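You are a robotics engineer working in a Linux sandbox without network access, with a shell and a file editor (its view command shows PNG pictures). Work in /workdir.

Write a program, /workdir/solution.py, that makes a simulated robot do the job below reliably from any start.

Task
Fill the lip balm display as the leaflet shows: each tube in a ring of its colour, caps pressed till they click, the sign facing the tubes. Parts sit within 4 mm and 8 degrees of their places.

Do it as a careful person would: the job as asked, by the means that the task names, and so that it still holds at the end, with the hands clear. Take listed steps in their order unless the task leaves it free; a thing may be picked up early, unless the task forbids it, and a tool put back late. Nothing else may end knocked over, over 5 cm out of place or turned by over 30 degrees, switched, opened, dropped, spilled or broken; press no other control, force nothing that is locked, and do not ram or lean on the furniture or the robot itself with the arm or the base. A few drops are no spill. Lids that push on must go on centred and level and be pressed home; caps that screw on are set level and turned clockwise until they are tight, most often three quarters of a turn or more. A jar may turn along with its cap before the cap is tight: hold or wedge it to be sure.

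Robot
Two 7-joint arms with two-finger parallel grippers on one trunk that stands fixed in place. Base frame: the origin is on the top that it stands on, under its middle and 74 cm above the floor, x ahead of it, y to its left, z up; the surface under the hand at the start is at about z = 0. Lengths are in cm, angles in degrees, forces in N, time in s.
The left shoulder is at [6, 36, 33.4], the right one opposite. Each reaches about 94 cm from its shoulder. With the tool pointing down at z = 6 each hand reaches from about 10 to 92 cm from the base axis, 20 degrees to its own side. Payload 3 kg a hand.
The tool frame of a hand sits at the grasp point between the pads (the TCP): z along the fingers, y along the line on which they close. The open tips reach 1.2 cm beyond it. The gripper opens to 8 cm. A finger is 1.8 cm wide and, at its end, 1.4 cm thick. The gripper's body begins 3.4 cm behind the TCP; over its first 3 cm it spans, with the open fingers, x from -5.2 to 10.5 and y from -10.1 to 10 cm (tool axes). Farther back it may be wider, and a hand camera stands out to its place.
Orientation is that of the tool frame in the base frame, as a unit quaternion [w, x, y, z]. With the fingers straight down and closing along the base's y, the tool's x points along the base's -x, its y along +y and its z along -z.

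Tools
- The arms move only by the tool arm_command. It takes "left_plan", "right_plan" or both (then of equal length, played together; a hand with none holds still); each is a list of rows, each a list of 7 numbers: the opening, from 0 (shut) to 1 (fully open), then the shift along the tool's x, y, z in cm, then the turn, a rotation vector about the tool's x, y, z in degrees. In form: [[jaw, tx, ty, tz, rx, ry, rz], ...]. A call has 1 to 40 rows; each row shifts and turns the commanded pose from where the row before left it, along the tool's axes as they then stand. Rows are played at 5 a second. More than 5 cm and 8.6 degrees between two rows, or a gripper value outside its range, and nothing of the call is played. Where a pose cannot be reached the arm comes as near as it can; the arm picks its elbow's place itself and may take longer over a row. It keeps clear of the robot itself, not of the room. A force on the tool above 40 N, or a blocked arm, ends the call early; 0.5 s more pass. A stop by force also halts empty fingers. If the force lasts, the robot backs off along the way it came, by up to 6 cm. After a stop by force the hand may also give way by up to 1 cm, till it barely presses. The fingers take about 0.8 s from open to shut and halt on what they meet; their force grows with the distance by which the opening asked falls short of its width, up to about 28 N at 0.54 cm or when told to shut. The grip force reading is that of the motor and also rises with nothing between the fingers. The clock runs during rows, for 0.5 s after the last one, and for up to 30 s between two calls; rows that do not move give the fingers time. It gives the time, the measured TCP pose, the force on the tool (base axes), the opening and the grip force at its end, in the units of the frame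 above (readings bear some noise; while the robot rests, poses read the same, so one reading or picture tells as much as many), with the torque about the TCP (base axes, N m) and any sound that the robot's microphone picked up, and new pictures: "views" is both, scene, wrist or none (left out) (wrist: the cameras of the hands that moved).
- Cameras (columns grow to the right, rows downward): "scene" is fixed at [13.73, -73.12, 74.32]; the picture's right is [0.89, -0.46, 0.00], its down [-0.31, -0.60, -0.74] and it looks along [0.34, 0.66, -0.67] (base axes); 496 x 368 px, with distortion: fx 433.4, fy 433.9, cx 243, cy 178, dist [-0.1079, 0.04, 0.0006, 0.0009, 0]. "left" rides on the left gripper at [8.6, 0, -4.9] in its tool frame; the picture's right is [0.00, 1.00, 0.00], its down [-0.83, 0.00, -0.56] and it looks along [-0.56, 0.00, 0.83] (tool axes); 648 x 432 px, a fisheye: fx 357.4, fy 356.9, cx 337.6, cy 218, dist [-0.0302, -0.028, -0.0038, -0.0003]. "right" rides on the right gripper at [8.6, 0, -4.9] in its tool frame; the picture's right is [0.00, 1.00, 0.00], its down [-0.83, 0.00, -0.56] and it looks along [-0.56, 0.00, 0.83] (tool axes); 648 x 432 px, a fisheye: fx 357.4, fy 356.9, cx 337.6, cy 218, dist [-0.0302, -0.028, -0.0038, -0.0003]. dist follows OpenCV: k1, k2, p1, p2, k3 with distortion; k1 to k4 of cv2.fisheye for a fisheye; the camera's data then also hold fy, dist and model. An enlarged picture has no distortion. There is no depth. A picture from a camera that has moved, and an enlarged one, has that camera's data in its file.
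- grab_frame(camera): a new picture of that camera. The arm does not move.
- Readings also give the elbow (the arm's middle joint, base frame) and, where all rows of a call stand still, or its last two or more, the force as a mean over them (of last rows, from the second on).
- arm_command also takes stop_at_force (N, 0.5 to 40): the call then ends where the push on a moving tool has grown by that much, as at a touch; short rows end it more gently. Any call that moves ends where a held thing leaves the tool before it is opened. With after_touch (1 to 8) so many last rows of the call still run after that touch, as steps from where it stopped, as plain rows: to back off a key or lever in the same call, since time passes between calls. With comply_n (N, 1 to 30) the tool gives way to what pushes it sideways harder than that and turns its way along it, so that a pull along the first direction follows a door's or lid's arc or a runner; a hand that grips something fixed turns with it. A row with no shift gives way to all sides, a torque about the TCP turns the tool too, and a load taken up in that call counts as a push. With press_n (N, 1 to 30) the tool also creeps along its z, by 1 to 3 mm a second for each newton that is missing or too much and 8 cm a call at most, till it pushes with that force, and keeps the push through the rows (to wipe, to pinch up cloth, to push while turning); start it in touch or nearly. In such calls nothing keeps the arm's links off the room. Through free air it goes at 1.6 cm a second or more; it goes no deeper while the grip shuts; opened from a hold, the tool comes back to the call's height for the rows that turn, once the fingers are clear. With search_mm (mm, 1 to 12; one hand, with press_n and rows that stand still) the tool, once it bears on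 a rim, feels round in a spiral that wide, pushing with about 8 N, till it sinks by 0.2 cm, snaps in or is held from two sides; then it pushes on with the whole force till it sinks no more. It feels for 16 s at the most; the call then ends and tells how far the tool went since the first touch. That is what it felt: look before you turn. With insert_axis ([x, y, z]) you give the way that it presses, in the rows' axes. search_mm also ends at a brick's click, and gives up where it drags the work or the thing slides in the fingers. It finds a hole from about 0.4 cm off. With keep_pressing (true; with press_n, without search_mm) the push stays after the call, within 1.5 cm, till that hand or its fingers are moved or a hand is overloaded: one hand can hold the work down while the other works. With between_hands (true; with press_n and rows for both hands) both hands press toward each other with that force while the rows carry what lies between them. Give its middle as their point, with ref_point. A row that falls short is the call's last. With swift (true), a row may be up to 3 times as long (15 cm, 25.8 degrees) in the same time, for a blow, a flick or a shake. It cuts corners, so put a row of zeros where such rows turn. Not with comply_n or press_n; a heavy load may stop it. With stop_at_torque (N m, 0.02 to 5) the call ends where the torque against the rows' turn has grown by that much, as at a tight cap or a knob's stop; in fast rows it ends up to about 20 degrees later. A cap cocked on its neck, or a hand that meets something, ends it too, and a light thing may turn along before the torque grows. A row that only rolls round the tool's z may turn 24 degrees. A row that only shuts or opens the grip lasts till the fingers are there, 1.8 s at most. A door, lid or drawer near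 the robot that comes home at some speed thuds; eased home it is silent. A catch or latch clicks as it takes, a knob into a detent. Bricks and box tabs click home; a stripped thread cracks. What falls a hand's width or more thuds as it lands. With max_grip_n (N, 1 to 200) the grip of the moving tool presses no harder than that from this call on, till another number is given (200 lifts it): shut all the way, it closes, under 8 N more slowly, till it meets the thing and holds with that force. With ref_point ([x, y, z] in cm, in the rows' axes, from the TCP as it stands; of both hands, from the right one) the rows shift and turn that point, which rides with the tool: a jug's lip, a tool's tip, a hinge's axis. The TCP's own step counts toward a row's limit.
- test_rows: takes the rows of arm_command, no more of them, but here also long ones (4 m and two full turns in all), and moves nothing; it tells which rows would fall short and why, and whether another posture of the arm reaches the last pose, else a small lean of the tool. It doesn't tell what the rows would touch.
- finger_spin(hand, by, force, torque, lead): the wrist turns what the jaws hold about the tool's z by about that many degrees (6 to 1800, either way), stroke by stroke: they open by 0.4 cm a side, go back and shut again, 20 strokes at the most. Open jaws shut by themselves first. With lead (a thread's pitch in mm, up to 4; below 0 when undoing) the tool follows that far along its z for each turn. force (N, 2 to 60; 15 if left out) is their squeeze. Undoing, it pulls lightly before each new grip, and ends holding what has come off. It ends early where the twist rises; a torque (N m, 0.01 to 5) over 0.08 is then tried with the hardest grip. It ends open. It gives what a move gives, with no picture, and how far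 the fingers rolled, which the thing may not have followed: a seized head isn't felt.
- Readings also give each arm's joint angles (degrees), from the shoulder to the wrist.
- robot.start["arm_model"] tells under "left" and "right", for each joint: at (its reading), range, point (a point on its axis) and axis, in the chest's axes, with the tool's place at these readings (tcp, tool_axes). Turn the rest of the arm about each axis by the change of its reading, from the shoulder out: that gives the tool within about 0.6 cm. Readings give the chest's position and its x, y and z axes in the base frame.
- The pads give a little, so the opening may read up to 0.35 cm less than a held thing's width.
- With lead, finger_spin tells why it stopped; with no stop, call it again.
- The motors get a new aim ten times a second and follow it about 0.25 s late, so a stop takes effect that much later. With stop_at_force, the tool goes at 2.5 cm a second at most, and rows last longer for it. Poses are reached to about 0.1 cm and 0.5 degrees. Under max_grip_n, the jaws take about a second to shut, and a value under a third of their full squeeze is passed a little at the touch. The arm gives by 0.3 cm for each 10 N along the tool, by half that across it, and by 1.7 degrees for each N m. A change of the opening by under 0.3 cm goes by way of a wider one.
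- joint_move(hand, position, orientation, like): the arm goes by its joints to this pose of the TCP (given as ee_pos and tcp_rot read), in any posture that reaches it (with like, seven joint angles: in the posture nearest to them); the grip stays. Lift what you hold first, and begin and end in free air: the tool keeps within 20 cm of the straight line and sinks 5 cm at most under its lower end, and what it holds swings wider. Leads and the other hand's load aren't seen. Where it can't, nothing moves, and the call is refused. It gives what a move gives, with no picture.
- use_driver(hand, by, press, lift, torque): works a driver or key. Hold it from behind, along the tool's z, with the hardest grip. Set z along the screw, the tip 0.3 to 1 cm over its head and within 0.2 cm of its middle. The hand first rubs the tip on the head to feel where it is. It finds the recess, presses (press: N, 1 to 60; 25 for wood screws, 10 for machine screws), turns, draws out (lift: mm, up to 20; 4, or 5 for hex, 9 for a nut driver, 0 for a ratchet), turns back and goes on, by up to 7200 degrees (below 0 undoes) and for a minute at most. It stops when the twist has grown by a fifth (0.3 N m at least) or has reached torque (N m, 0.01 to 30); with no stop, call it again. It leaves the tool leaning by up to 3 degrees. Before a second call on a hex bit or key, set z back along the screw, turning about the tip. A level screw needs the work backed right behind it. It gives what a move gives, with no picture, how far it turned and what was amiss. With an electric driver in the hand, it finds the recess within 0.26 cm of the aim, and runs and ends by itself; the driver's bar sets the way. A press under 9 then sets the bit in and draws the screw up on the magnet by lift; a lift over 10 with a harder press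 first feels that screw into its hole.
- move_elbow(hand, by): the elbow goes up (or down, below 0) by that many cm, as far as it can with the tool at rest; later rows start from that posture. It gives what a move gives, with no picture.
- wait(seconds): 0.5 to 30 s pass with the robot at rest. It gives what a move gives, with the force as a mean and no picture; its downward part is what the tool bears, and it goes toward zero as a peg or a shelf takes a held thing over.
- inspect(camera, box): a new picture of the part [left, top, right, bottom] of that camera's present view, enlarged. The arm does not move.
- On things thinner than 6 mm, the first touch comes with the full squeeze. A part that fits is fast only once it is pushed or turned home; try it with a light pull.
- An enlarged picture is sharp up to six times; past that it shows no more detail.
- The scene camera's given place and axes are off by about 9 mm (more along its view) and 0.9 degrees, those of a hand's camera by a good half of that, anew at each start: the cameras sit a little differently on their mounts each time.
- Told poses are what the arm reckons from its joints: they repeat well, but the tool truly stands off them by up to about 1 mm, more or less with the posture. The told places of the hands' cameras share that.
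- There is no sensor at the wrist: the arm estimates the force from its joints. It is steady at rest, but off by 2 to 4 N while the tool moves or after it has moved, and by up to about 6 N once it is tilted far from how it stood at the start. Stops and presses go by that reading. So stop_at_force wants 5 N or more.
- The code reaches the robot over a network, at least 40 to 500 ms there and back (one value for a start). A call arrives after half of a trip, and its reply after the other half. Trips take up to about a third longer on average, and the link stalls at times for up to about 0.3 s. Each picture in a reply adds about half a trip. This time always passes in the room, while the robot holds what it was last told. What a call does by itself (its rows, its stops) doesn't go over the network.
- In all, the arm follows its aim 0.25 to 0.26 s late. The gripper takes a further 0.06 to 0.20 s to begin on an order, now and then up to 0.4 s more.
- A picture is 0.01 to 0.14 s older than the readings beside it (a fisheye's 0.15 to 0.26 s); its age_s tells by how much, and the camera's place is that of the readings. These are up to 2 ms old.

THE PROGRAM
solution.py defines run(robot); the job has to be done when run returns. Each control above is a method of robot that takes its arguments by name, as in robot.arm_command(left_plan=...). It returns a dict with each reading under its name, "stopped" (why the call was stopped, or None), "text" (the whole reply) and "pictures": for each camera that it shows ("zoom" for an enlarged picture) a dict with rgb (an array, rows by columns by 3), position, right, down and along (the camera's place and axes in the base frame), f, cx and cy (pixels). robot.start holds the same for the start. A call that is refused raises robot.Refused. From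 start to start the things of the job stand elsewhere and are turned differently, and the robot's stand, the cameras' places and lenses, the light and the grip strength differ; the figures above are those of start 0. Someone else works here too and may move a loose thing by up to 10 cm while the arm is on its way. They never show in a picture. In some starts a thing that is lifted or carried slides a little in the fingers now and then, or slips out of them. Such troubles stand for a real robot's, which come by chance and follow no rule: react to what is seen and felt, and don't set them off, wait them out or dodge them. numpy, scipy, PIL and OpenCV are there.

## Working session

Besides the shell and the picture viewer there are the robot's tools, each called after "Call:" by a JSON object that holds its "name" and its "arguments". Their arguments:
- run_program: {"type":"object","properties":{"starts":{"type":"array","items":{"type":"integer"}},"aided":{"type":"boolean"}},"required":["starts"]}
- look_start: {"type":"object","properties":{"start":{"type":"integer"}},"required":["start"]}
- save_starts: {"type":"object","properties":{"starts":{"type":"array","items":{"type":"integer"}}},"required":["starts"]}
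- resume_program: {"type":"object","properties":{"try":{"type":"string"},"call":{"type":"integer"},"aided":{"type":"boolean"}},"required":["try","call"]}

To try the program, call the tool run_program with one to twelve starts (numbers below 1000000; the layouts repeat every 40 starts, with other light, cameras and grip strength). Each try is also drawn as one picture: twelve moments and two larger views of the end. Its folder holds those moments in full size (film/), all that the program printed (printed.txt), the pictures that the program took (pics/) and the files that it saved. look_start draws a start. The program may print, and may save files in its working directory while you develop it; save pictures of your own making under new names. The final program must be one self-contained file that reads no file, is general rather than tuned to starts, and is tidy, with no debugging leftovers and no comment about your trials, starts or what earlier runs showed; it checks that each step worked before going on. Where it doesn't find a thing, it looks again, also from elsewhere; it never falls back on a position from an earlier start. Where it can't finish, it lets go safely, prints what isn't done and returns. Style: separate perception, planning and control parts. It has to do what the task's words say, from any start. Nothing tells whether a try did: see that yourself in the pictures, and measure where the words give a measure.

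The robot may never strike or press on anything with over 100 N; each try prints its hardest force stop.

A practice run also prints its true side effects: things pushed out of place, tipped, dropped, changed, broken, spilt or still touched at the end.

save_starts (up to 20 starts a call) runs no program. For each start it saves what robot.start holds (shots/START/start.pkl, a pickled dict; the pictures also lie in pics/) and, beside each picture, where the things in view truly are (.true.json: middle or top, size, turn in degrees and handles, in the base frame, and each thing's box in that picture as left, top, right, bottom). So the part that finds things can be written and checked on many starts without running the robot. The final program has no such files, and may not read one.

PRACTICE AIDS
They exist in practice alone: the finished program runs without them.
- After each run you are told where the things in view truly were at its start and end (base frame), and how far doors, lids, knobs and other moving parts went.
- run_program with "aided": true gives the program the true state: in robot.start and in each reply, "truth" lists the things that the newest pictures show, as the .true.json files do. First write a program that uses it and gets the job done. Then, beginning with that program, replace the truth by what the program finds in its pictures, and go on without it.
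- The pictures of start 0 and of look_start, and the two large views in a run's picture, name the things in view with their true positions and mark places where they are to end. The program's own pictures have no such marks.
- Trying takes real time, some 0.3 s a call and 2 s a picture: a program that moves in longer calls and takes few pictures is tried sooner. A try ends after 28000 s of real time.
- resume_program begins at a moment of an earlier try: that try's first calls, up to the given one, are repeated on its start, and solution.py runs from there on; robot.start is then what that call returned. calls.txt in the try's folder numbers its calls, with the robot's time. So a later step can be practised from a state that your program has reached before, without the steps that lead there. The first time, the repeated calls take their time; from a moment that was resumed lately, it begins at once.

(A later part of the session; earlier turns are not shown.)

Call:
{"name": "run_program", "arguments": {"starts": [345,310,311,312,313,314,315,316,317,318]}}

```text
start 345: the program ran to its end; ended at 1175 s after 576 calls; force stops 0; side effects: none; picture: runs/031_start345/film.png
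truly, at the start (base frame, cm): display block middle [33.3, 2.0, 2.3], turned -9.0 degrees; orange lip balm middle [41.5, -13.1, 3.0], turned 18.0 degrees; purple lip balm middle [36.2, -14.9, 3.0], turned 139.0 degrees; purple lip balm middle [20.4, -25.6, 3.0], turned 19.0 degrees; orange lip balm middle [27.4, -17.0, 3.0], turned 7.0 degrees; green lip balm middle [41.6, -24.3, 3.5], turned 3.0 degrees; orange lip balm middle [39.9, -35.0, 3.5], turned -87.0 degrees; green lip balm middle [23.4, -30.5, 3.0], turned 89.0 degrees; lip balm sign middle [43.5, 27.6, 6.5], turned -90.0 degrees; lip balm cap middle [52.2, 8.9, 1.1], turned -107.0 degrees; lip balm cap middle [23.1, 20.5, 0.8], turned -87.0 degrees; lip balm cap middle [56.8, 11.2, 1.1], turned -1.0 degrees; lip balm cap middle [28.8, -12.7, 1.1], turned 93.0 degrees; lip balm cap middle [40.6, 13.8, 1.1], turned -44.0 degrees; lip balm cap middle [21.1, 29.0, 1.1], turned -19.0 degrees; lip balm cap middle [32.7, 35.9, 1.6], turned -92.0 degrees
truly, at the end (base frame, cm): display block middle [33.3, 2.0, 2.3], turned -9.0 degrees; orange lip balm middle [26.7, 4.2, 6.0], turned 73.0 degrees; purple lip balm middle [31.3, 3.4, 6.0], turned -171.0 degrees; purple lip balm middle [35.7, 2.6, 6.0], turned -20.0 degrees; orange lip balm middle [40.3, 1.9, 6.0], turned 68.0 degrees; green lip balm middle [28.1, -1.3, 4.2], turned 4.0 degrees; orange lip balm middle [32.7, -2.1, 4.2], turned -45.0 degrees; green lip balm middle [37.2, -2.8, 4.2], turned 119.0 degrees; lip balm sign middle [34.3, 7.4, 9.0], turned -9.0 degrees; lip balm cap middle [40.3, 1.9, 8.7], turned -66.0 degrees; lip balm cap middle [37.2, -2.8, 6.9], turned -120.0 degrees; lip balm cap middle [35.7, 2.6, 8.7], turned -60.0 degrees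; lip balm cap middle [26.7, 4.2, 8.7], turned 103.0 degrees; lip balm cap middle [31.3, 3.4, 8.7], turned -13.0 degrees; lip balm cap middle [28.1, -1.3, 6.9], turned -76.0 degrees; lip balm cap middle [32.7, -2.1, 6.9], turned 28.0 degrees
the white cap is no longer as it was seen
The display is filled.

start 310: the program ran to its end; ended at 971 s after 489 calls; force stops 1, the hardest at 40 N; side effects: none; picture: runs/031_start310/film.png
truly, at the start (base frame, cm): display block middle [34.3, 10.4, 2.3], turned -94.0 degrees; orange lip balm middle [45.4, -14.5, 3.5], turned -59.0 degrees; purple lip balm middle [23.6, 4.5, 3.0], turned -38.0 degrees; purple lip balm middle [22.0, -15.0, 3.0], turned 173.0 degrees; orange lip balm middle [31.6, -32.0, 3.0], turned 108.0 degrees; green lip balm middle [51.2, -20.0, 3.0], turned 106.0 degrees; orange lip balm middle [33.1, -22.6, 3.5], turned -123.0 degrees; green lip balm middle [40.8, -32.2, 3.0], turned 50.0 degrees; lip balm sign middle [43.5, 38.5, 6.5], turned -90.0 degrees; lip balm cap middle [45.3, 15.2, 1.1], turned -136.0 degrees; lip balm cap middle [52.5, 43.5, 1.1], turned 44.0 degrees; lip balm cap middle [40.2, -3.8, 1.1], turned 61.0 degrees; lip balm cap middle [32.1, 49.8, 1.1], turned -108.0 degrees; lip balm cap middle [51.6, 15.7, 1.1], turned 166.0 degrees; pink sock middle [61.5, 30.8, 1.6], its own corners (two of the hem, then the upper outer ends) [[68.4, 29.8, 1.0], [57.7, 28.8, 4.9], [65.8, 30.7, 0.2], [65.9, 25.2, 0.9]], the middle of its top edge [61.1, 35.2, 0.1], 40% lying open; display leaflet middle [64.0, -10.5, 13.3], turned -90.0 degrees
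truly, at the end (base frame, cm): display block middle [34.3, 10.4, 2.3], turned -94.0 degrees; orange lip balm middle [35.8, 17.2, 6.0], turned -25.0 degrees; purple lip balm middle [35.4, 12.6, 6.0], turned -92.0 degrees; purple lip balm middle [35.1, 8.1, 6.0], turned -151.0 degrees; orange lip balm middle [30.1, 10.7, 4.2], turned 43.0 degrees; green lip balm middle [30.4, 15.3, 4.2], turned -99.0 degrees; orange lip balm middle [34.7, 3.4, 6.0], turned -107.0 degrees; green lip balm middle [29.8, 6.2, 4.2], turned 176.0 degrees; lip balm sign middle [39.7, 9.9, 9.0], turned -94.0 degrees; lip balm cap middle [35.4, 12.6, 8.7], turned 150.0 degrees; lip balm cap middle [30.4, 15.3, 6.9], turned 176.0 degrees; lip balm cap middle [29.8, 6.2, 6.9], turned 131.0 degrees; lip balm cap middle [35.1, 8.1, 8.7], turned 77.0 degrees; lip balm cap middle [30.1, 10.7, 6.9], turned 97.0 degrees; lip balm cap middle [35.8, 17.2, 8.7], turned 105.0 degrees; lip balm cap middle [34.7, 3.4, 8.7], turned 99.0 degrees
The display is filled.

start 311: the program ran to its end; ended at 789 s after 486 calls; force stops 0; side effects: none; picture: runs/031_start311/film.png
truly, at the start (base frame, cm): display block middle [34.2, -0.2, 2.3], turned -86.0 degrees; orange lip balm middle [52.0, -2.4, 3.0], turned -123.0 degrees; purple lip balm middle [21.8, -26.6, 3.0], turned -10.0 degrees; purple lip balm middle [43.0, -14.6, 3.0], turned 113.0 degrees; orange lip balm middle [49.9, -30.1, 3.0], turned 61.0 degrees; green lip balm middle [18.2, -13.4, 3.0], turned 156.0 degrees; orange lip balm middle [33.1, -39.7, 3.5], turned -151.0 degrees; green lip balm middle [26.9, -40.4, 3.5], turned -14.0 degrees; lip balm sign middle [41.7, 30.2, 6.5], turned -92.0 degrees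; lip balm cap middle [36.3, 37.8, 1.6], turned 84.0 degrees; lip balm cap middle [51.8, 15.0, 1.1], turned -22.0 degrees; lip balm cap middle [15.0, 17.6, 1.1], turned -113.0 degrees; lip balm cap middle [23.2, 14.9, 1.1], turned -9.0 degrees; lip balm cap middle [50.6, 33.8, 1.1], turned -111.0 degrees; lip balm cap middle [47.4, 13.8, 1.1], turned 171.0 degrees; lip balm cap middle [35.7, 22.5, 1.6], turned 135.0 degrees
truly, at the end (base frame, cm): display block middle [34.2, -0.2, 2.3], turned -86.0 degrees; orange lip balm middle [34.7, 6.7, 6.0], turned -29.0 degrees; purple lip balm middle [35.4, -2.4, 6.0], turned -15.0 degrees; purple lip balm middle [35.1, 2.2, 6.0], turned 118.0 degrees; orange lip balm middle [35.8, -7.1, 6.0], turned 114.0 degrees; green lip balm middle [29.7, 4.0, 4.2], turned 108.0 degrees; orange lip balm middle [30.0, -0.6, 4.2], turned 33.0 degrees; green lip balm middle [30.4, -5.2, 4.2], turned -168.0 degrees; lip balm sign middle [39.7, 0.3, 9.0], turned -86.0 degrees; lip balm cap middle [30.4, -5.2, 6.9], turned 155.0 degrees; lip balm cap middle [35.1, 2.2, 8.7], turned -17.0 degrees; lip balm cap middle [30.0, -0.6, 6.9], turned -79.0 degrees; lip balm cap middle [35.8, -7.1, 8.7], turned -46.0 degrees; lip balm cap middle [35.4, -2.4, 8.7], turned -57.0 degrees; lip balm cap middle [34.7, 6.7, 8.7], turned -145.0 degrees; lip balm cap middle [29.7, 4.0, 6.9], turned 178.0 degrees
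the white cap is no longer as it was seen
The display is filled.

start 312: the program ran to its end; ended at 788 s after 486 calls; force stops 0; side effects: none; picture: runs/031_start312/film.png
truly, at the start (base frame, cm): display block middle [33.6, -2.6, 2.3], turned -23.0 degrees; orange lip balm middle [37.8, -23.5, 3.0], turned -146.0 degrees; purple lip balm middle [51.0, -28.6, 3.0], turned 126.0 degrees; purple lip balm middle [47.6, -17.7, 3.0], turned -23.0 degrees; orange lip balm middle [39.3, -52.2, 3.0], turned -168.0 degrees; green lip balm middle [46.9, -26.5, 3.0], turned 4.0 degrees; orange lip balm middle [38.8, -37.6, 3.5], turned 81.0 degrees; green lip balm middle [23.0, -36.2, 3.0], turned -62.0 degrees; lip balm sign middle [43.5, 20.5, 6.5], turned -90.0 degrees; lip balm cap middle [50.5, 11.1, 1.1], turned -61.0 degrees; lip balm cap middle [40.3, 29.1, 1.6], turned -161.0 degrees; lip balm cap middle [24.7, 17.0, 1.1], turned 91.0 degrees; lip balm cap middle [36.3, -18.3, 1.1], turned 110.0 degrees; lip balm cap middle [37.7, 24.5, 1.6], turned -63.0 degrees; lip balm cap middle [22.2, 11.6, 1.1], turned -33.0 degrees; lip balm cap middle [38.4, 15.4, 1.6], turned 44.0 degrees
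truly, at the end (base frame, cm): display block middle [33.6, -2.6, 2.3], turned -23.0 degrees; orange lip balm middle [27.7, 0.9, 6.0], turned -139.0 degrees; purple lip balm middle [36.2, -2.6, 6.0], turned -147.0 degrees; purple lip balm middle [31.9, -0.8, 6.0], turned 54.0 degrees; orange lip balm middle [40.4, -4.3, 6.0], turned -71.0 degrees; green lip balm middle [27.7, -4.7, 4.2], turned 22.0 degrees; orange lip balm middle [32.0, -6.5, 4.2], turned 108.0 degrees; green lip balm middle [36.2, -8.3, 4.2], turned 156.0 degrees; lip balm sign middle [35.8, 2.4, 9.0], turned -23.0 degrees; lip balm cap middle [27.7, 0.9, 8.7], turned -104.0 degrees; lip balm cap middle [32.0, -6.5, 6.9], turned -134.0 degrees; lip balm cap middle [36.2, -8.3, 6.9], turned -21.0 degrees; lip balm cap middle [31.9, -0.8, 8.7], turned 146.0 degrees; lip balm cap middle [40.4, -4.3, 8.7], turned 55.0 degrees; lip balm cap middle [36.2, -2.6, 8.7], turned -86.0 degrees; lip balm cap middle [27.7, -4.7, 6.9], turned 106.0 degrees
the left arm fell short
The display is filled.

start 313: the program ran to its end; ended at 1012 s after 530 calls; force stops 0; side effects: none; picture: runs/031_start313/film.png
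truly, at the start (base frame, cm): display block middle [31.4, -1.3, 2.3], turned -74.0 degrees; orange lip balm middle [49.3, 1.5, 3.0], turned 158.0 degrees; purple lip balm middle [19.5, -19.7, 3.0], turned 76.0 degrees; purple lip balm middle [38.1, -35.0, 3.5], turned 84.0 degrees; orange lip balm middle [49.0, -33.9, 3.0], turned 173.0 degrees; green lip balm middle [32.5, -16.2, 3.0], turned 42.0 degrees; orange lip balm middle [47.0, -42.7, 3.0], turned 51.0 degrees; green lip balm middle [17.1, -28.2, 3.0], turned 106.0 degrees; lip balm sign middle [43.5, 28.5, 6.5], turned -90.0 degrees; lip balm cap middle [50.7, 29.4, 1.1], turned -84.0 degrees; lip balm cap middle [34.0, 20.2, 1.6], turned -128.0 degrees; lip balm cap middle [51.1, 35.6, 1.1], turned 60.0 degrees; lip balm cap middle [22.8, 28.4, 1.1], turned -16.0 degrees; lip balm cap middle [44.9, 5.7, 1.1], turned -25.0 degrees; lip balm cap middle [21.0, 18.8, 1.1], turned 98.0 degrees; lip balm cap middle [21.7, 35.7, 1.1], turned 67.0 degrees
truly, at the end (base frame, cm): display block middle [31.3, -1.3, 2.3], turned -74.0 degrees; orange lip balm middle [30.4, 5.6, 6.0], turned -119.0 degrees; purple lip balm middle [33.0, -3.3, 6.0], turned 92.0 degrees; purple lip balm middle [31.7, 1.1, 6.0], turned 129.0 degrees; orange lip balm middle [34.2, -7.7, 6.0], turned -141.0 degrees; green lip balm middle [26.1, 1.9, 4.2], turned -53.0 degrees; orange lip balm middle [27.4, -2.5, 4.2], turned -153.0 degrees; green lip balm middle [28.6, -6.9, 4.2], turned 36.0 degrees; lip balm sign middle [36.7, 0.2, 9.0], turned -74.0 degrees; lip balm cap middle [31.7, 1.1, 8.7], turned -18.0 degrees; lip balm cap middle [26.1, 1.9, 6.9], turned -72.0 degrees; lip balm cap middle [33.0, -3.3, 8.7], turned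 107.0 degrees; lip balm cap middle [27.4, -2.5, 6.9], turned -51.0 degrees; lip balm cap middle [30.4, 5.6, 8.7], turned 39.0 degrees; lip balm cap middle [34.2, -7.7, 8.7], turned 63.0 degrees; lip balm cap middle [28.6, -6.9, 6.9], turned 3.0 degrees
the left arm fell short
the right arm fell short
The display is filled.

start 314: the program ran to its end; ended at 827 s after 459 calls; force stops 0; side effects: none; picture: runs/031_start314/film.png
truly, at the start (base frame, cm): display block middle [34.1, 5.3, 2.3], turned 84.0 degrees; orange lip balm middle [42.2, -24.1, 3.5], turned -58.0 degrees; purple lip balm middle [23.5, -7.4, 3.0], turned -128.0 degrees; purple lip balm middle [31.5, -24.6, 3.5], turned 125.0 degrees; orange lip balm middle [46.0, -7.9, 3.0], turned -51.0 degrees; green lip balm middle [50.7, -17.7, 3.0], turned 40.0 degrees; orange lip balm middle [42.3, -28.7, 3.5], turned 61.0 degrees; green lip balm middle [46.6, -3.7, 3.0], turned -89.0 degrees; lip balm sign middle [40.3, 41.9, 6.5], turned -95.0 degrees; lip balm cap middle [45.8, 17.7, 1.1], turned -54.0 degrees; lip balm cap middle [21.7, 15.6, 1.1], turned -163.0 degrees; lip balm cap middle [32.7, 34.7, 1.6], turned 101.0 degrees; lip balm cap middle [50.0, 20.9, 1.1], turned 18.0 degrees; lip balm cap middle [52.4, 31.0, 1.1], turned -130.0 degrees; lip balm cap middle [45.9, 13.1, 1.1], turned -78.0 degrees; lip balm cap middle [24.1, 22.0, 1.1], turned -82.0 degrees
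truly, at the end (base frame, cm): display block middle [34.1, 5.3, 2.3], turned 84.0 degrees; orange lip balm middle [33.9, 12.3, 6.0], turned -14.0 degrees; purple lip balm middle [32.9, 3.2, 6.0], turned -115.0 degrees; purple lip balm middle [33.4, 7.7, 6.0], turned 155.0 degrees; orange lip balm middle [32.4, -1.5, 6.0], turned -57.0 degrees; green lip balm middle [37.8, 0.3, 4.2], turned 15.0 degrees; orange lip balm middle [38.3, 4.8, 4.2], turned 165.0 degrees; green lip balm middle [38.8, 9.4, 4.2], turned 175.0 degrees; lip balm sign middle [28.3, 5.9, 9.0], turned 84.0 degrees; lip balm cap middle [33.4, 7.7, 8.7], turned -26.0 degrees; lip balm cap middle [37.8, 0.3, 6.9], turned -129.0 degrees; lip balm cap middle [38.8, 9.4, 6.9], turned -124.0 degrees; lip balm cap middle [32.4, -1.5, 8.7], turned 24.0 degrees; lip balm cap middle [32.9, 3.2, 8.7], turned 154.0 degrees; lip balm cap middle [33.9, 12.3, 8.7], turned -128.0 degrees; lip balm cap middle [38.3, 4.8, 6.9], turned -98.0 degrees
The display is filled.

start 315: the program ran to its end; ended at 822 s after 484 calls; force stops 0; side effects: none; picture: runs/031_start315/film.png
truly, at the start (base frame, cm): display block middle [40.9, -9.9, 2.3], turned -180.0 degrees; orange lip balm middle [28.3, -34.5, 3.5], turned 90.0 degrees; purple lip balm middle [49.7, -51.6, 3.0], turned 70.0 degrees; purple lip balm middle [49.9, -22.3, 3.0], turned -116.0 degrees; orange lip balm middle [25.2, -25.9, 3.0], turned -139.0 degrees; green lip balm middle [42.8, -51.6, 3.0], turned 164.0 degrees; orange lip balm middle [42.3, -20.8, 3.0], turned -118.0 degrees; green lip balm middle [21.9, -34.8, 3.0], turned -26.0 degrees; lip balm sign middle [43.6, 20.1, 6.5], turned -93.0 degrees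; lip balm cap middle [39.5, 11.8, 1.6], turned 16.0 degrees; lip balm cap middle [19.6, -19.1, 1.1], turned -133.0 degrees; lip balm cap middle [27.1, 2.1, 1.1], turned 133.0 degrees; lip balm cap middle [18.1, 11.1, 1.1], turned -122.0 degrees; lip balm cap middle [54.8, -4.8, 1.1], turned -25.0 degrees; lip balm cap middle [43.9, 5.2, 1.1], turned -102.0 degrees; lip balm cap middle [18.2, 18.1, 1.1], turned 82.0 degrees
truly, at the end (base frame, cm): display block middle [40.9, -9.9, 2.3], turned -180.0 degrees; orange lip balm middle [40.8, -5.7, 4.2], turned 130.0 degrees; purple lip balm middle [38.7, -10.9, 6.0], turned 80.0 degrees; purple lip balm middle [43.2, -10.9, 6.0], turned 134.0 degrees; orange lip balm middle [34.0, -11.0, 6.0], turned -159.0 degrees; green lip balm middle [45.5, -5.7, 4.2], turned -125.0 degrees; orange lip balm middle [47.8, -10.8, 6.0], turned -108.0 degrees; green lip balm middle [36.2, -5.7, 4.2], turned 44.0 degrees; lip balm sign middle [40.9, -15.5, 9.0], turned -180.0 degrees; lip balm cap middle [36.2, -5.7, 6.9], turned 16.0 degrees; lip balm cap middle [34.0, -11.0, 8.7], turned -142.0 degrees; lip balm cap middle [43.2, -10.9, 8.7], turned 62.0 degrees; lip balm cap middle [38.7, -10.9, 8.7], turned 169.0 degrees; lip balm cap middle [40.8, -5.7, 6.9], turned 25.0 degrees; lip balm cap middle [47.8, -10.8, 8.7], turned -111.0 degrees; lip balm cap middle [45.5, -5.7, 6.9], turned 153.0 degrees
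the white cap is no longer as it was seen
The display is filled.

start 316: the program ran to its end; ended at 1147 s after 687 calls; force stops 0; side effects: none; picture: runs/031_start316/film.png
truly, at the start (base frame, cm): display block middle [35.8, 0.3, 2.3], turned 84.0 degrees; orange lip balm middle [45.4, -18.6, 3.0], turned -77.0 degrees; purple lip balm middle [24.2, -21.9, 3.0], turned 13.0 degrees; purple lip balm middle [51.1, -35.0, 3.0], turned 138.0 degrees; orange lip balm middle [51.1, -10.8, 3.0], turned -116.0 degrees; green lip balm middle [24.4, -7.3, 3.0], turned 145.0 degrees; orange lip balm middle [38.7, -16.9, 3.0], turned -47.0 degrees; green lip balm middle [32.9, -39.0, 3.5], turned 90.0 degrees; lip balm sign middle [43.5, 28.5, 6.5], turned -90.0 degrees; lip balm cap middle [51.1, 29.6, 1.1], turned 110.0 degrees; lip balm cap middle [29.7, 26.2, 1.6], turned -102.0 degrees; lip balm cap middle [29.0, 40.2, 1.1], turned 32.0 degrees; lip balm cap middle [37.6, 15.5, 1.1], turned 7.0 degrees; lip balm cap middle [51.4, 15.5, 1.1], turned -41.0 degrees; pink sock middle [61.5, 20.8, 1.6], its own corners (two of the hem, then the upper outer ends) [[68.4, 19.8, 1.0], [57.7, 18.8, 4.9], [65.8, 20.7, 0.2], [65.9, 15.2, 0.9]], the middle of its top edge [61.1, 25.2, 0.1], 40% lying open; display leaflet middle [64.0, -20.5, 13.3], turned -90.0 degrees
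truly, at the end (base frame, cm): display block middle [35.8, 0.3, 2.3], turned 84.0 degrees; orange lip balm middle [40.0, -0.1, 4.2], turned 17.0 degrees; purple lip balm middle [35.1, 2.7, 6.0], turned 37.0 degrees; purple lip balm middle [34.6, -1.9, 6.0], turned -148.0 degrees; orange lip balm middle [35.5, 7.3, 6.0], turned -31.0 degrees; green lip balm middle [39.5, -4.7, 4.2], turned 167.0 degrees; orange lip balm middle [34.1, -6.5, 6.0], turned -54.0 degrees; green lip balm middle [40.5, 4.4, 4.2], turned 165.0 degrees; lip balm sign middle [30.5, 0.8, 9.0], turned 84.0 degrees; lip balm cap middle [34.6, -1.9, 8.7], turned -177.0 degrees; lip balm cap middle [39.5, -4.7, 6.9], turned -120.0 degrees; lip balm cap middle [40.5, 4.4, 6.9], turned 157.0 degrees; lip balm cap middle [35.5, 7.3, 8.7], turned 11.0 degrees; lip balm cap middle [34.1, -6.5, 8.7], turned -38.0 degrees; lip balm cap middle [40.0, -0.1, 6.9], turned 136.0 degrees; lip balm cap middle [35.1, 2.7, 8.7], turned 75.0 degrees
the white cap is no longer as it was seen
the green tube slipped from the fingers
The display is filled.

start 317: the program ran to its end; ended at 778 s after 465 calls; force stops 0; side effects: none; picture: runs/031_start317/film.png
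truly, at the start (base frame, cm): display block middle [27.1, -11.4, 2.3], turned 5.0 degrees; orange lip balm middle [28.0, -37.5, 3.5], turned -67.0 degrees; purple lip balm middle [41.4, -0.3, 3.0], turned -13.0 degrees; purple lip balm middle [49.1, -36.3, 3.0], turned -9.0 degrees; orange lip balm middle [21.6, -34.5, 3.0], turned -143.0 degrees; green lip balm middle [42.8, -21.2, 3.0], turned 146.0 degrees; orange lip balm middle [34.1, 3.1, 3.0], turned 68.0 degrees; green lip balm middle [49.0, -47.4, 3.0], turned 70.0 degrees; lip balm sign middle [43.9, 23.2, 6.5], turned -95.0 degrees; lip balm cap middle [21.9, 20.1, 1.1], turned 130.0 degrees; lip balm cap middle [33.2, 25.2, 1.6], turned -50.0 degrees; lip balm cap middle [32.0, 15.8, 1.6], turned 70.0 degrees; lip balm cap middle [52.3, 26.4, 1.1], turned -160.0 degrees; lip balm cap middle [21.5, 29.9, 1.1], turned 91.0 degrees; lip balm cap middle [50.0, 8.8, 1.1], turned 107.0 degrees; lip balm cap middle [28.3, 1.1, 1.1], turned 88.0 degrees
truly, at the end (base frame, cm): display block middle [27.1, -11.4, 2.3], turned 5.0 degrees; orange lip balm middle [33.8, -9.8, 6.0], turned -41.0 degrees; purple lip balm middle [24.6, -10.7, 6.0], turned -57.0 degrees; purple lip balm middle [29.3, -10.3, 6.0], turned 8.0 degrees; orange lip balm middle [27.4, -15.7, 4.2], turned 123.0 degrees; green lip balm middle [22.9, -16.0, 4.2], turned 162.0 degrees; orange lip balm middle [20.1, -11.1, 6.0], turned 43.0 degrees; green lip balm middle [32.0, -15.2, 4.2], turned 126.0 degrees; lip balm sign middle [26.6, -6.0, 9.0], turned 5.0 degrees; lip balm cap middle [33.8, -9.8, 8.7], turned 46.0 degrees; lip balm cap middle [27.4, -15.7, 6.9], turned -65.0 degrees; lip balm cap middle [22.9, -16.0, 6.9], turned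 35.0 degrees; lip balm cap middle [24.6, -10.7, 8.7], turned -104.0 degrees; lip balm cap middle [32.0, -15.2, 6.9], turned 87.0 degrees; lip balm cap middle [20.1, -11.1, 8.7], turned 72.0 degrees; lip balm cap middle [29.3, -10.3, 8.7], turned 43.0 degrees
The display is filled.

start 318: the program ran to its end; ended at 1117 s after 549 calls; force stops 0; side effects: none; picture: runs/031_start318/film.png
truly, at the start (base frame, cm): display block middle [31.0, -7.1, 2.3], turned -86.0 degrees; orange lip balm middle [42.0, -17.4, 3.0], turned -68.0 degrees; purple lip balm middle [16.7, -30.5, 3.0], turned 172.0 degrees; purple lip balm middle [35.5, -32.9, 3.5], turned 102.0 degrees; orange lip balm middle [33.2, -42.7, 3.5], turned -165.0 degrees; green lip balm middle [37.5, -20.6, 3.0], turned 6.0 degrees; orange lip balm middle [46.1, -9.0, 3.0], turned -55.0 degrees; lip balm sign middle [38.5, 25.2, 6.5], turned -85.0 degrees; lip balm cap middle [34.5, 18.0, 1.6], turned 153.0 degrees; lip balm cap middle [40.7, 10.2, 1.1], turned -164.0 degrees; lip balm cap middle [46.2, 2.4, 1.1], turned 107.0 degrees; lip balm cap middle [22.3, 25.5, 1.6], turned 65.0 degrees; lip balm cap middle [20.7, 34.5, 1.1], turned 19.0 degrees; lip balm cap middle [31.3, 9.4, 1.1], turned -180.0 degrees; display leaflet middle [59.0, -25.5, 13.3], turned -90.0 degrees; pink sock middle [56.5, 15.8, 1.6], its own corners (two of the hem, then the upper outer ends) [[63.4, 14.8, 1.0], [52.7, 13.8, 4.9], [60.8, 15.7, 0.2], [60.9, 10.2, 0.9]], the middle of its top edge [56.1, 20.2, 0.1], 40% lying open
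truly, at the end (base frame, cm): display block middle [31.0, -7.1, 2.3], turned -86.0 degrees; orange lip balm middle [32.5, -13.9, 6.0], turned -12.0 degrees; purple lip balm middle [32.1, -9.3, 6.0], turned -113.0 degrees; purple lip balm middle [31.7, -4.7, 6.0], turned 108.0 degrees; orange lip balm middle [26.8, -7.5, 4.2], turned 18.0 degrees; green lip balm middle [26.4, -2.9, 4.2], turned -61.0 degrees; orange lip balm middle [31.5, -0.2, 6.0], turned 29.0 degrees; green lip balm middle [27.1, -12.0, 4.2], turned -4.0 degrees; lip balm sign middle [36.4, -6.8, 9.0], turned -86.0 degrees; lip balm cap middle [32.5, -13.9, 8.7], turned -38.0 degrees; lip balm cap middle [26.4, -2.9, 6.9], turned -92.0 degrees; lip balm cap middle [31.5, -0.2, 8.7], turned -160.0 degrees; lip balm cap middle [31.7, -4.7, 8.7], turned 161.0 degrees; lip balm cap middle [26.8, -7.5, 6.9], turned 38.0 degrees; lip balm cap middle [27.1, -12.0, 6.9], turned -151.0 degrees; lip balm cap middle [32.1, -9.3, 8.7], turned 165.0 degrees
the white cap is no longer as it was seen
The display is filled.
```

```bash
cd /workdir/dev; export OMP_NUM_THREADS=1; cat chk.py; cat last.py; ls ../runs/031_start310 | head -20; grep -n -i -E "force|stop" ../runs/031_start310/calls.txt | grep -v stop_at_force | head; head -5 ../runs/031_start310/calls.txt
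```

```text
import sys, numpy as np
R=np.array([(u,1.0) for u in (-6.9,-2.3,2.3,6.9)]+[(u,-4.2) for u in (-4.6,0,4.6)]); COL='oppogog'
for line in sys.stdin:
    if not line.strip(): continue
    n,b,t,s,c=line.split('|'); bx,by,yaw=map(float,b.split()); a=np.radians(yaw)
    M=np.array([[np.cos(a),-np.sin(a)],[np.sin(a),np.cos(a)]]); P=R@M.T+[bx,by]
    worst=0; used=set(); ok=True
    for w in t.split(';'):
        k,*v=w.split(); v=np.array(v,float); i=np.linalg.norm(P-v[:2],axis=1).argmin(); used.add(('t',i))
        worst=max(worst,np.linalg.norm(np.r_[P[i],6.0 if i<4 else 4.2]-v)); ok&=COL[i]==k
    wc=0
    for w in c.split(';'):
        v=np.array(w.split(),float); i=np.linalg.norm(P-v[:2],axis=1).argmin(); used.add(('c',i))
        wc=max(wc,np.linalg.norm(np.r_[P[i],8.7 if i<4 else 6.9]-v))
    sx,sy,sz,syaw=map(float,s.split()); d=(np.array([sx,sy])-[bx,by])@M-[0,5.6]
    print(n,'colours',ok,'filled',len(used),'tube %.2f cap %.2f'%(worst,wc),'sign',d.round(2),sz,'dyaw',syaw-yaw)
import sys, glob
from PIL import Image, ImageDraw
ims=[]
for d in sorted(glob.glob(f'/workdir/runs/{sys.argv[1]}_start*')):
    f=sorted(glob.glob(d+'/pics/*.png'))[-1]
    im=Image.open(f).convert('RGB').resize((300,300)).point(lambda v:min(255,int(v*1.3)))
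    ImageDraw.Draw(im).text((4,4),d[-3:],fill='yellow'); ims.append(im)
S=Image.new('RGB',(1500,300*((len(ims)+4)//5)))
for k,im in enumerate(ims): S.paste(im,(300*(k%5),300*(k//5)))
S.save('/workdir/dev/v.png')
calls.txt
film
film.png
pics
printed.txt
solution.py
1 3.9 s arm_command
2 5.6 s arm_command
3 9.3 s arm_command
4 9.7 s grab_frame
5 13.6 s arm_command
```

```bash
cd /workdir/dev; export OMP_NUM_THREADS=1; python chk.py <<'E'
345|33.3 2.0 -9|o 26.7 4.2 6.0;p 31.3 3.4 6.0;p 35.7 2.6 6.0;o 40.3 1.9 6.0;g 28.1 -1.3 4.2;o 32.7 -2.1 4.2;g 37.2 -2.8 4.2|34.3 7.4 9.0 -9|40.3 1.9 8.7;37.2 -2.8 6.9;35.7 2.6 8.7;26.7 4.2 8.7;31.3 3.4 8.7;28.1 -1.3 6.9;32.7 -2.1 6.9
310|34.3 10.4 -94|o 35.8 17.2 6.0;p 35.4 12.6 6.0;p 35.1 8.1 6.0;o 30.1 10.7 4.2;g 30.4 15.3 4.2;o 34.7 3.4 6.0;g 29.8 6.2 4.2|39.7 9.9 9.0 -94|35.4 12.6 8.7;30.4 15.3 6.9;29.8 6.2 6.9;35.1 8.1 8.7;30.1 10.7 6.9;35.8 17.2 8.7;34.7 3.4 8.7
311|34.2 -0.2 -86|o 34.7 6.7 6.0;p 35.4 -2.4 6.0;p 35.1 2.2 6.0;o 35.8 -7.1 6.0;g 29.7 4.0 4.2;o 30.0 -0.6 4.2;g 30.4 -5.2 4.2|39.7 0.3 9.0 -86|30.4 -5.2 6.9;35.1 2.2 8.7;30.0 -0.6 6.9;35.8 -7.1 8.7;35.4 -2.4 8.7;34.7 6.7 8.7;29.7 4.0 6.9
312|33.6 -2.6 -23|o 27.7 0.9 6.0;p 36.2 -2.6 6.0;p 31.9 -0.8 6.0;o 40.4 -4.3 6.0;g 27.7 -4.7 4.2;o 32.0 -6.5 4.2;g 36.2 -8.3 4.2|35.8 2.4 9.0 -23|27.7 0.9 8.7;32.0 -6.5 6.9;36.2 -8.3 6.9;31.9 -0.8 8.7;40.4 -4.3 8.7;36.2 -2.6 8.7;27.7 -4.7 6.9
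313|31.3 -1.3 -74|o 30.4 5.6 6.0;p 33.0 -3.3 6.0;p 31.7 1.1 6.0;o 34.2 -7.7 6.0;g 26.1 1.9 4.2;o 27.4 -2.5 4.2;g 28.6 -6.9 4.2|36.7 0.2 9.0 -74|31.7 1.1 8.7;26.1 1.9 6.9;33.0 -3.3 8.7;27.4 -2.5 6.9;30.4 5.6 8.7;34.2 -7.7 8.7;28.6 -6.9 6.9
314|34.1 5.3 84|o 33.9 12.3 6.0;p 32.9 3.2 6.0;p 33.4 7.7 6.0;o 32.4 -1.5 6.0;g 37.8 0.3 4.2;o 38.3 4.8 4.2;g 38.8 9.4 4.2|28.3 5.9 9.0 84|33.4 7.7 8.7;37.8 0.3 6.9;38.8 9.4 6.9;32.4 -1.5 8.7;32.9 3.2 8.7;33.9 12.3 8.7;38.3 4.8 6.9
315|40.9 -9.9 -180|o 40.8 -5.7 4.2;p 38.7 -10.9 6.0;p 43.2 -10.9 6.0;o 34.0 -11.0 6.0;g 45.5 -5.7 4.2;o 47.8 -10.8 6.0;g 36.2 -5.7 4.2|40.9 -15.5 9.0 -180|36.2 -5.7 6.9;34.0 -11.0 8.7;43.2 -10.9 8.7;38.7 -10.9 8.7;40.8 -5.7 6.9;47.8 -10.8 8.7;45.5 -5.7 6.9
316|35.8 0.3 84|o 40.0 -0.1 4.2;p 35.1 2.7 6.0;p 34.6 -1.9 6.0;o 35.5 7.3 6.0;g 39.5 -4.7 4.2;o 34.1 -6.5 6.0;g 40.5 4.4 4.2|30.5 0.8 9.0 84|34.6 -1.9 8.7;39.5 -4.7 6.9;40.5 4.4 6.9;35.5 7.3 8.7;34.1 -6.5 8.7;40.0 -0.1 6.9;35.1 2.7 8.7
317|27.1 -11.4 5|o 33.8 -9.8 6.0;p 24.6 -10.7 6.0;p 29.3 -10.3 6.0;o 27.4 -15.7 4.2;g 22.9 -16.0 4.2;o 20.1 -11.1 6.0;g 32.0 -15.2 4.2|26.6 -6.0 9.0 5|33.8 -9.8 8.7;27.4 -15.7 6.9;22.9 -16.0 6.9;24.6 -10.7 8.7;32.0 -15.2 6.9;20.1 -11.1 8.7;29.3 -10.3 8.7
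318|31.0 -7.1 -86|o 32.5 -13.9 6.0;p 32.1 -9.3 6.0;p 31.7 -4.7 6.0;o 26.8 -7.5 4.2;g 26.4 -2.9 4.2;o 31.5 -0.2 6.0;g 27.1 -12.0 4.2|36.4 -6.8 9.0 -86|32.5 -13.9 8.7;26.4 -2.9 6.9;31.5 -0.2 8.7;31.7 -4.7 8.7;26.8 -7.5 6.9;27.1 -12.0 6.9;32.1 -9.3 8.7
E
python last.py 031
```

```text
345 colours True filled 14 tube 0.15 cap 0.15 sign [ 0.14 -0.11] 9.0 dyaw 0.0
310 colours True filled 14 tube 0.13 cap 0.13 sign [ 0.12 -0.18] 9.0 dyaw 0.0
311 colours True filled 14 tube 0.15 cap 0.15 sign [-0.12 -0.08] 9.0 dyaw 0.0
312 colours True filled 14 tube 0.13 cap 0.13 sign [ 0.07 -0.14] 9.0 dyaw 0.0
313 colours True filled 14 tube 0.14 cap 0.14 sign [0.05 0.  ] 9.0 dyaw 0.0
314 colours True filled 14 tube 0.09 cap 0.09 sign [-0.01  0.23] 9.0 dyaw 0.0
315 colours True filled 14 tube 0.10 cap 0.10 sign [0. 0.] 9.0 dyaw 0.0
316 colours True filled 14 tube 0.06 cap 0.06 sign [-0.06 -0.28] 9.0 dyaw 0.0
317 colours True filled 14 tube 0.15 cap 0.15 sign [-0.03 -0.18] 9.0 dyaw 0.0
318 colours True filled 14 tube 0.14 cap 0.14 sign [ 0.08 -0.19] 9.0 dyaw 0.0
```

View /workdir/dev/v.png

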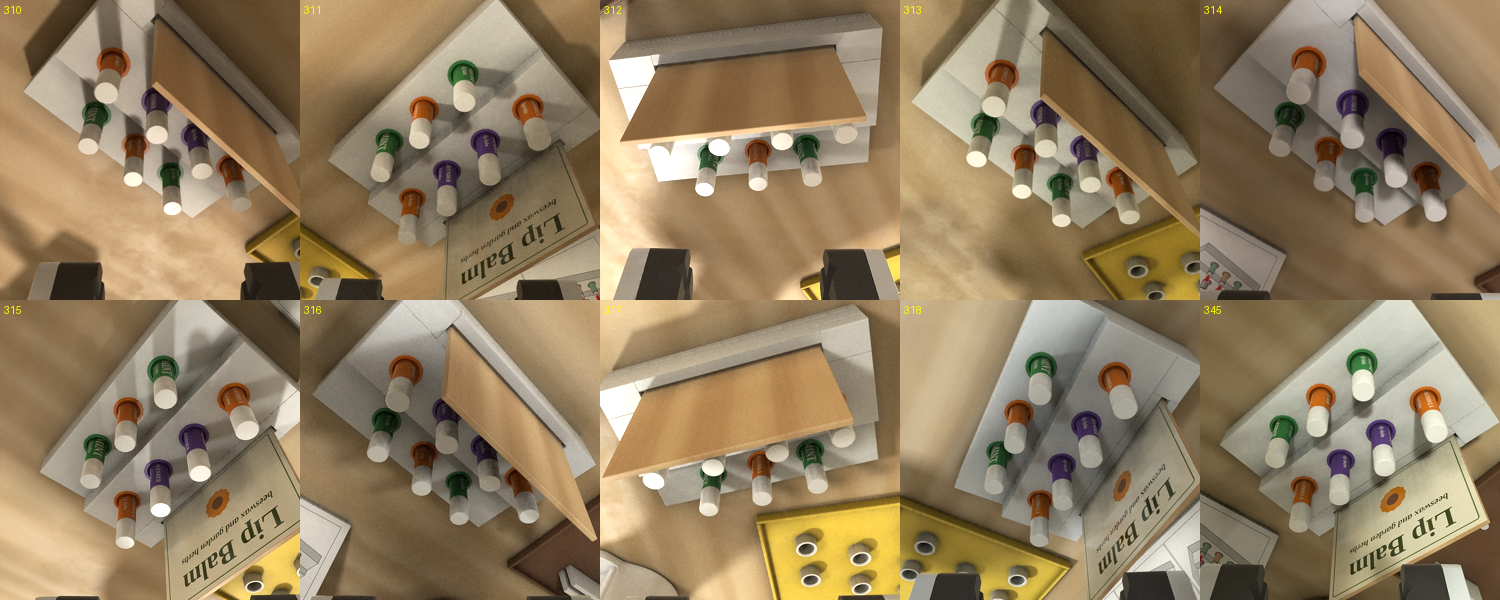

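```bash
cd /workdir/dev; cat src/4_control.py | sed -n 1,380p
```

```text
# =============================================================================
# Control
# =============================================================================

class Trouble(Exception):
    """A step did not go as planned."""


class Surprise(Trouble):
    """A trouble after which things may no longer be where they were seen."""


class Stuck(Trouble):
    """An arm did not get where it was sent."""


class Hand:
    """Moves one arm and takes its camera's pictures."""

    def __init__(self, robot, name):
        self.robot, self.name = robot, name
        self.arm = Arm(name, robot.start["arm_model"][name], np.array(robot.start["chest position"]))
        self.camera = Camera()
        self.reading = robot.start
        self.opening = 8.0
        self.load = None
        self.parked = self.clicked = False
        self.first_view = self.view(robot.start["pictures"][name])

    @property
    def at(self):
        return np.array(self.reading[f"{self.name}_ee_pos"])

    @property
    def axes(self):
        w, x, y, z = self.reading[f"{self.name}_tcp_rot"]
        return Rotation.from_quat([x, y, z, w]).as_matrix()

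    @property
    def gap(self):
        return self.reading[f"{self.name}_finger_gap"]

    @property
    def force(self):
        return np.array(self.reading[f"{self.name}_ft_force"])

    @property
    def joints(self):
        return np.array(self.reading[f"{self.name}_joint angles"])

    @property
    def pose(self):
        yaw = heading(self.axes[:, 1]) - 90.0
        fingers = self.axes[:, 2] @ about_z(yaw)
        return Pose(self.at, yaw, float(np.degrees(np.arctan2(-fingers[0], -fingers[2]))))

    @property
    def held(self):
        """The load in the base frame."""
        return self.load.moved(self.axes, self.at)

    def rows(self, poses, step, turn=8.3):
        """Rows from where the tool is through the poses."""
        rows, at, axes = [], self.at, self.axes
        for pose in poses:
            spin = Rotation.from_matrix(axes.T @ pose.axes).as_rotvec(degrees=True)
            count = int(max(norms(pose.at - at) / step, norms(spin) / turn)) + 1
            for _ in range(count):
                rows.append([self.opening / 8.0, *((pose.at - at) @ axes / count), *(spin / count)])
                axes = axes @ turned(spin / count)
            at = pose.at
        return [[float(value) for value in row] for row in rows]

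    def still(self, count):
        return [[self.opening / 8.0, 0.0, 0.0, 0.0, 0.0, 0.0, 0.0]] * count

    def play(self, rows, **options):
        """Play rows. Gives the reason if they were stopped."""
        self.parked = False
        for first in range(0, len(rows), 40):
            self.reading = self.robot.arm_command(**{f"{self.name}_plan": rows[first:first + 40]},
                                                  views="none", **options)
            self.clicked |= "snap" in self.reading["text"]
            if self.reading["stopped"]:
                break
        if self.load and self.gap < 0.5 * width_across(self.load):
            name, self.load = self.load.name, None
            raise Surprise(f"the {name} slipped from the fingers")
        return self.reading["stopped"]

    def go(self, *poses, step=4.6):
        """Move through free air, and make sure that the tool got there."""
        for way in (poses, poses[-1:]):
            stopped = self.play(self.rows(way, step) + self.still(2))
            if stopped:
                raise Surprise(f"the {self.name} arm was {stopped}")
            miss = norms(self.at - poses[-1].at)
            if miss < 0.5 and np.abs(self.axes - poses[-1].axes).max() < 0.05:
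                return
            if miss > 3.0:
                break
        raise Stuck(f"the {self.name} arm fell short")

    def lower(self, pose, force, step=0.2):
        """Go gently to a pose, or till something pushes back. Tells whether it did."""
        return bool(self.play(self.rows([pose], step) + self.still(1), stop_at_force=force))

    def nudge(self, rise, step=0.2):
        """Raise the commanded pose straight up, whatever the tool bears."""
        count = int(abs(rise) / step) + 1
        shift = [float(value) for value in self.axes[2] * rise / count]
        return bool(self.play([[self.opening / 8.0, *shift, 0.0, 0.0, 0.0]] * count + self.still(1)))

    def set_opening(self, opening):
        self.opening = float(np.clip(opening, 0.0, 8.0))
        self.play(self.still(2))

    def let_go(self):
        self.load = None
        self.set_opening(self.gap + RELEASE_SLACK + 0.1)

    def press(self):
        """Push straight down, a little harder each time, till something clicks. Then ease off."""
        level, rest, pressed = self.at[2], self.force[2], 0.0
        for depth in (0.9, 0.25, 0.25, 0.25):
            if self.clicked or self.force[2] - rest > 26.0:
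                break
            if self.nudge(-depth):
                return
            pressed += depth
        self.nudge(pressed - (level - self.at[2]), 0.4)

    def reaches(self, poses):
        rows = self.rows(poses, 60.0, 100.0)[:40]
        while norms(np.array(rows)[:, 1:4]).sum() > 390.0 or norms(np.array(rows)[:, 4:]).sum() > 700.0:
            rows.pop()
        return "every row is in reach" in self.robot.test_rows(**{f"{self.name}_plan": rows})["text"]

    def swing(self, pose):
        """Go by the joints to a pose high up, in the arm's plain posture with the elbow up."""
        joints, (x, y, z, w) = self.arm.posture(pose), Rotation.from_matrix(pose.axes).as_quat().tolist()
        if joints is not None:
            with suppress(self.robot.Refused):
                self.reading = self.robot.joint_move(hand=self.name, position=pose.at.tolist(),
                                                     orientation=[w, x, y, z], like=joints.tolist())

    def view(self, picture):
        return View(picture, self.camera, self.at, self.axes, self.gap)

    def look(self, target=None, radius=None):
        """The whole picture, or an enlarged one of radius round target."""
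        if target is None:
            return self.view(self.robot.grab_frame(camera=self.name)["pictures"][self.name])
        first = self.first_view
        local = (target - self.at) @ self.axes
        middle = first.project(first.tool_at + first.tool_axes @ local)
        half = int(np.clip(first.focal[0] * radius / norms(local - LENS), 54, 214))
        column, row = np.clip(middle, half, np.array(first.size[::-1]) - half).astype(int)
        box = [int(v) for v in (column - half, row - half, column + half, row + half)]
        return self.view(self.robot.inspect(camera=self.name, box=box)["pictures"]["zoom"])


class Mover:
    """Takes the hands about the table, one at a time, and has them look."""
    SURVEY = [(53.0, 14.0, -90.0), (38.0, 14.0, 0.0), (24.0, 14.0, 0.0),
              (24.0, 42.0, 0.0), (38.0, 42.0, 0.0), (53.0, 42.0, -90.0)]

    def __init__(self, hands, planner):
        self.hands, self.planner = hands, planner
        self.survey_shifts = cycle((0.0, -7.0, 6.0))

    def travel(self, hand, goal):
        legs = self.planner.route(hand.arm, hand.pose, goal, max(hand.opening, hand.gap), hand.load)
        if legs is None:
            raise Trouble("there is no free way")
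        for leg in legs:
            if len(leg) > 1 or norms(leg[0].at - hand.at) > 0.3 or np.abs(leg[0].axes - hand.axes).max() > 0.03:
                hand.go(*leg, step=1.5 if leg[-1].at[2] < hand.at[2] and len(leg) < 3 else 4.6)

    def can_visit(self, hand, *visits):
        """Whether the arm gets from where it is through each visit: a list of poses that begins in the open."""
        poses = [hand.pose]
        for visit in visits:
            legs = self.planner.route(hand.arm, poses[-1], visit[0], 3.0, hand.load)
            if legs is None:
                return False
            poses += [pose for leg in legs for pose in leg[(len(leg) - 1) % 4::4]] + visit[1:]
        return hand.reaches(poses[1:])

    def draw_in(self, hand):
        if hand.at[2] < 24.0:
            self.travel(hand, hand.arm.drawn_in(hand.pose))
        else:
            hand.go(hand.arm.drawn_in(hand.pose))

    def fly(self, hand, goal):
        """Go to a pose high over the table, where nothing stands."""
        if hand.at[2] < 29.0 or hand.at[0] > 55.0:
            self.draw_in(hand)
        hand.go(*hand.arm.sweep(hand.pose, goal))

    def park(self, hand):
        if not hand.parked:
            self.fly(hand, hand.arm.aside())
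            hand.parked = True

    def back_off(self, hand, stuck):
        """Get a hand clear of the things after a trouble, and a stuck arm into its plain posture."""
        with suppress(Trouble):
            if hand.at[2] < 16.0:
                hand.nudge(4.0, 1.0)
            if stuck:
                hand.nudge(max(26.0 - hand.at[2], 0.0), 2.0)
                if hand.at[2] > 20.0:
                    hand.swing(hand.arm.drawn_in(hand.pose))

    def take_turn(self, hand):
        """Clear the table for this hand."""
        for other in self.hands:
            if other is not hand:
                self.park(other)
        if abs(hand.joints[2]) > 40.0 and not hand.load:
            self.draw_in(hand)
            hand.swing(hand.pose)

    def by_readiness(self):
        return sorted(self.hands, key=lambda hand: hand.parked)

    def survey(self):
        """Views of the whole table, each time from other places."""
        views, shift = [], next(self.survey_shifts)
        for hand in self.by_readiness():
            self.take_turn(hand)
            side, hand.opening = hand.arm.side, 8.0
            for x, y, yaw in self.SURVEY[::-1 if hand.parked else 1]:
                pose = Pose(np.array([x, (y + shift) * side, 38.0]), yaw * side, 30.0)
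                self.fly(hand, pose.shifted(-pose.axes @ LENS))
                views.append(hand.look())
        return views

    def views_round(self, target, distances, count, radius=None, hand=None, **ways):
        """Views of a place from several sides, enlarged to radius if that is given.

        They are taken by the given hand, else by whichever hand gets there.
        """
        views = []
        for hand in [hand] if hand else self.by_readiness():
            for pose in self.planner.viewpoints(hand.arm, target, distances, count + 4, **ways):
                if len(views) < count:
                    self.take_turn(hand)
                    if self.can_visit(hand, [pose]):
                        self.travel(hand, pose)
                        views.append(hand.look(target, radius) if radius else hand.look())
            if len(views) > 1:
                break
        return views


class Watcher:
    """Keeps the scene true to what the cameras show."""

    def __init__(self, mover, scene):
        self.mover, self.scene = mover, scene

    def get_to_know(self):
        """Find the block, learn both cameras on it, and then find all else."""
        scene, hands = self.scene, self.mover.hands
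        for hand in hands:
            hand.camera.mount = np.zeros(6)
        views = self.mover.survey()
        own = {hand: [view for view in views if view.camera is hand.camera] for hand in hands}
        for hand in hands:
            hand.camera.table_tint = table_tint(own[hand])
        scene.block = find_block(views, scene)
        if scene.block is None:
            raise Trouble("the display is not in sight")
        self.find_fixtures(views)
        for hand in self.mover.by_readiness():
            close = self.mover.views_round(scene.block.place([0.0, -1.0, 3.8]), (21.0, 26.0), 4, 10.0, hand)
            scene.block, support = calibrate(hand.camera, close, own[hand], scene.block)
            if support < 0.75:
                raise Trouble("the pictures of the display do not agree")
        scene.colours = ring_colours(views, scene.block)
        self.find_fixtures(views)
        self.find_loose(views)
        if scene.sign is None:
            raise Trouble("the sign is not in sight")

    def find_fixtures(self, views):
        scene = self.scene
        scene.leaflet = None
        if not scene.sign_fitted:
            scene.sign = find_sign(views, scene) or scene.sign
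            scene.holder = scene.sign.holder() if scene.sign else scene.holder
        scene.leaflet = find_leaflet(views, scene)
        scene.trays = find_trays(views, scene)

    def find_loose(self, views):
        """Find the loose parts. Where one is lacking, look closer at what faintly resembles it."""
        scene = self.scene
        found = find_parts(views, scene)
        scene.loose = scene.likeliest(found)
        scene.clutter = find_clutter(views, scene)
        faint = [part for part in found if part not in scene.loose and part.colour in scene.lacking(scene.loose)]
        for part in sorted(faint, key=lambda part: -part.score)[:3]:
            if part.colour in scene.lacking(scene.loose) and self.look_closer(part.centre):
                scene.clutter = find_clutter(views, scene)

    def find_block_again(self, views):
        scene = self.scene
        block, support = measure_block(views, scene.block, scene.fitted(), rough=True)
        if support < 0.5:
            block = find_block(views, scene)
            if block is None:
                raise Trouble("the display is not in sight")
            block, _ = measure_block(views, block, replace(scene, block=block).fitted(), rough=True)
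        scene.block = block
        if scene.sign_fitted:
            scene.sign = block.sign_seat()

    def look_everywhere(self):
        views = self.mover.survey()
        self.find_block_again(views)
        self.take_stock()
        self.find_fixtures(views)
        self.find_loose(views)
        self.look_on_display()

    def look_on_display(self):
        """Find the parts that are lacking because they have fallen on the display itself."""
        scene = self.scene
        lacking = scene.lacking([part for part in scene.loose if part.score > 0.5])
        if lacking:
            views = self.mover.views_round(scene.block.place([0.0, 0.0, 4.5]), (26.0, 30.0), 6, 11.5)
            strays = [find_stray(views, scene, colour) for colour in lacking]
            scene.loose = scene.likeliest(scene.loose + [part for part in strays if part])

    def look_round(self, place):
        if not self.look_closer(place):
            self.look_everywhere()

    def look_closer(self, place):
        """Find the loose parts near a place anew, keeping those out of sight. Tells whether that could be done."""
        scene = self.scene
        views = self.mover.views_round(place * [1, 1, 0] + UP, (28.0, 33.0), 3)
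        if len(views) < 2:
            return False
        found = find_parts(views, scene, place, 13.0)
        kept = [part for part in scene.loose if all(new.shape.distance(part.centre) > 0.5 for new in found)
                and (norms((part.centre - place)[:2]) > 12.0 or part in scene.strays()
                     or sum(view.sees(part.centre[None], scene.large())[0] for view in views) < 2)]
        scene.loose = scene.likeliest(kept + found)
        return True

    def take_stock(self):
        """See which rings hold tubes and caps, how far these are on, and whether the sign stands in its slot."""
        scene = self.scene
        views = self.mover.views_round(scene.block.place([0.0, -1.0, 6.5]), (27.0, 31.0), 3, 11.0)
        self.find_block_again(views)
        for ring in range(len(RINGS)):
            blockers = scene.large() + scene.fitted(ring)
            seeing = [view for view in views if view.sees(scene.seat("cap", ring).centre[None], blockers)[0]]
            if seeing:
                tube, cap = (height_in_seat(seeing, scene.seat(kind, ring), blockers) for kind in ("tube", "cap"))
                scene.note_seen(ring, tube is not None or cap is not None, cap)
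        if scene.sign_fitted or scene.sign is None:
            seat = scene.seat("sign")
            scene.sign_fitted = lean_in_slot(views, seat, scene.block.shapes() + scene.fitted()) is not None
            scene.sign = seat if scene.sign_fitted else None

    def lose(self, part):
        self.scene.loose.remove(part)
        self.look_round(part.centre)
        raise Trouble(f"the {part.name} is no longer as it was seen")

    def check_ends(self, cap):
        """Look at a cap's ends from close by, to tell the closed one from the open one."""
        yaws = heading(cap.axis) + np.add.outer([0.0, 180.0], [0.0, 20.0, -20.0, 40.0, -40.0]).ravel()
```

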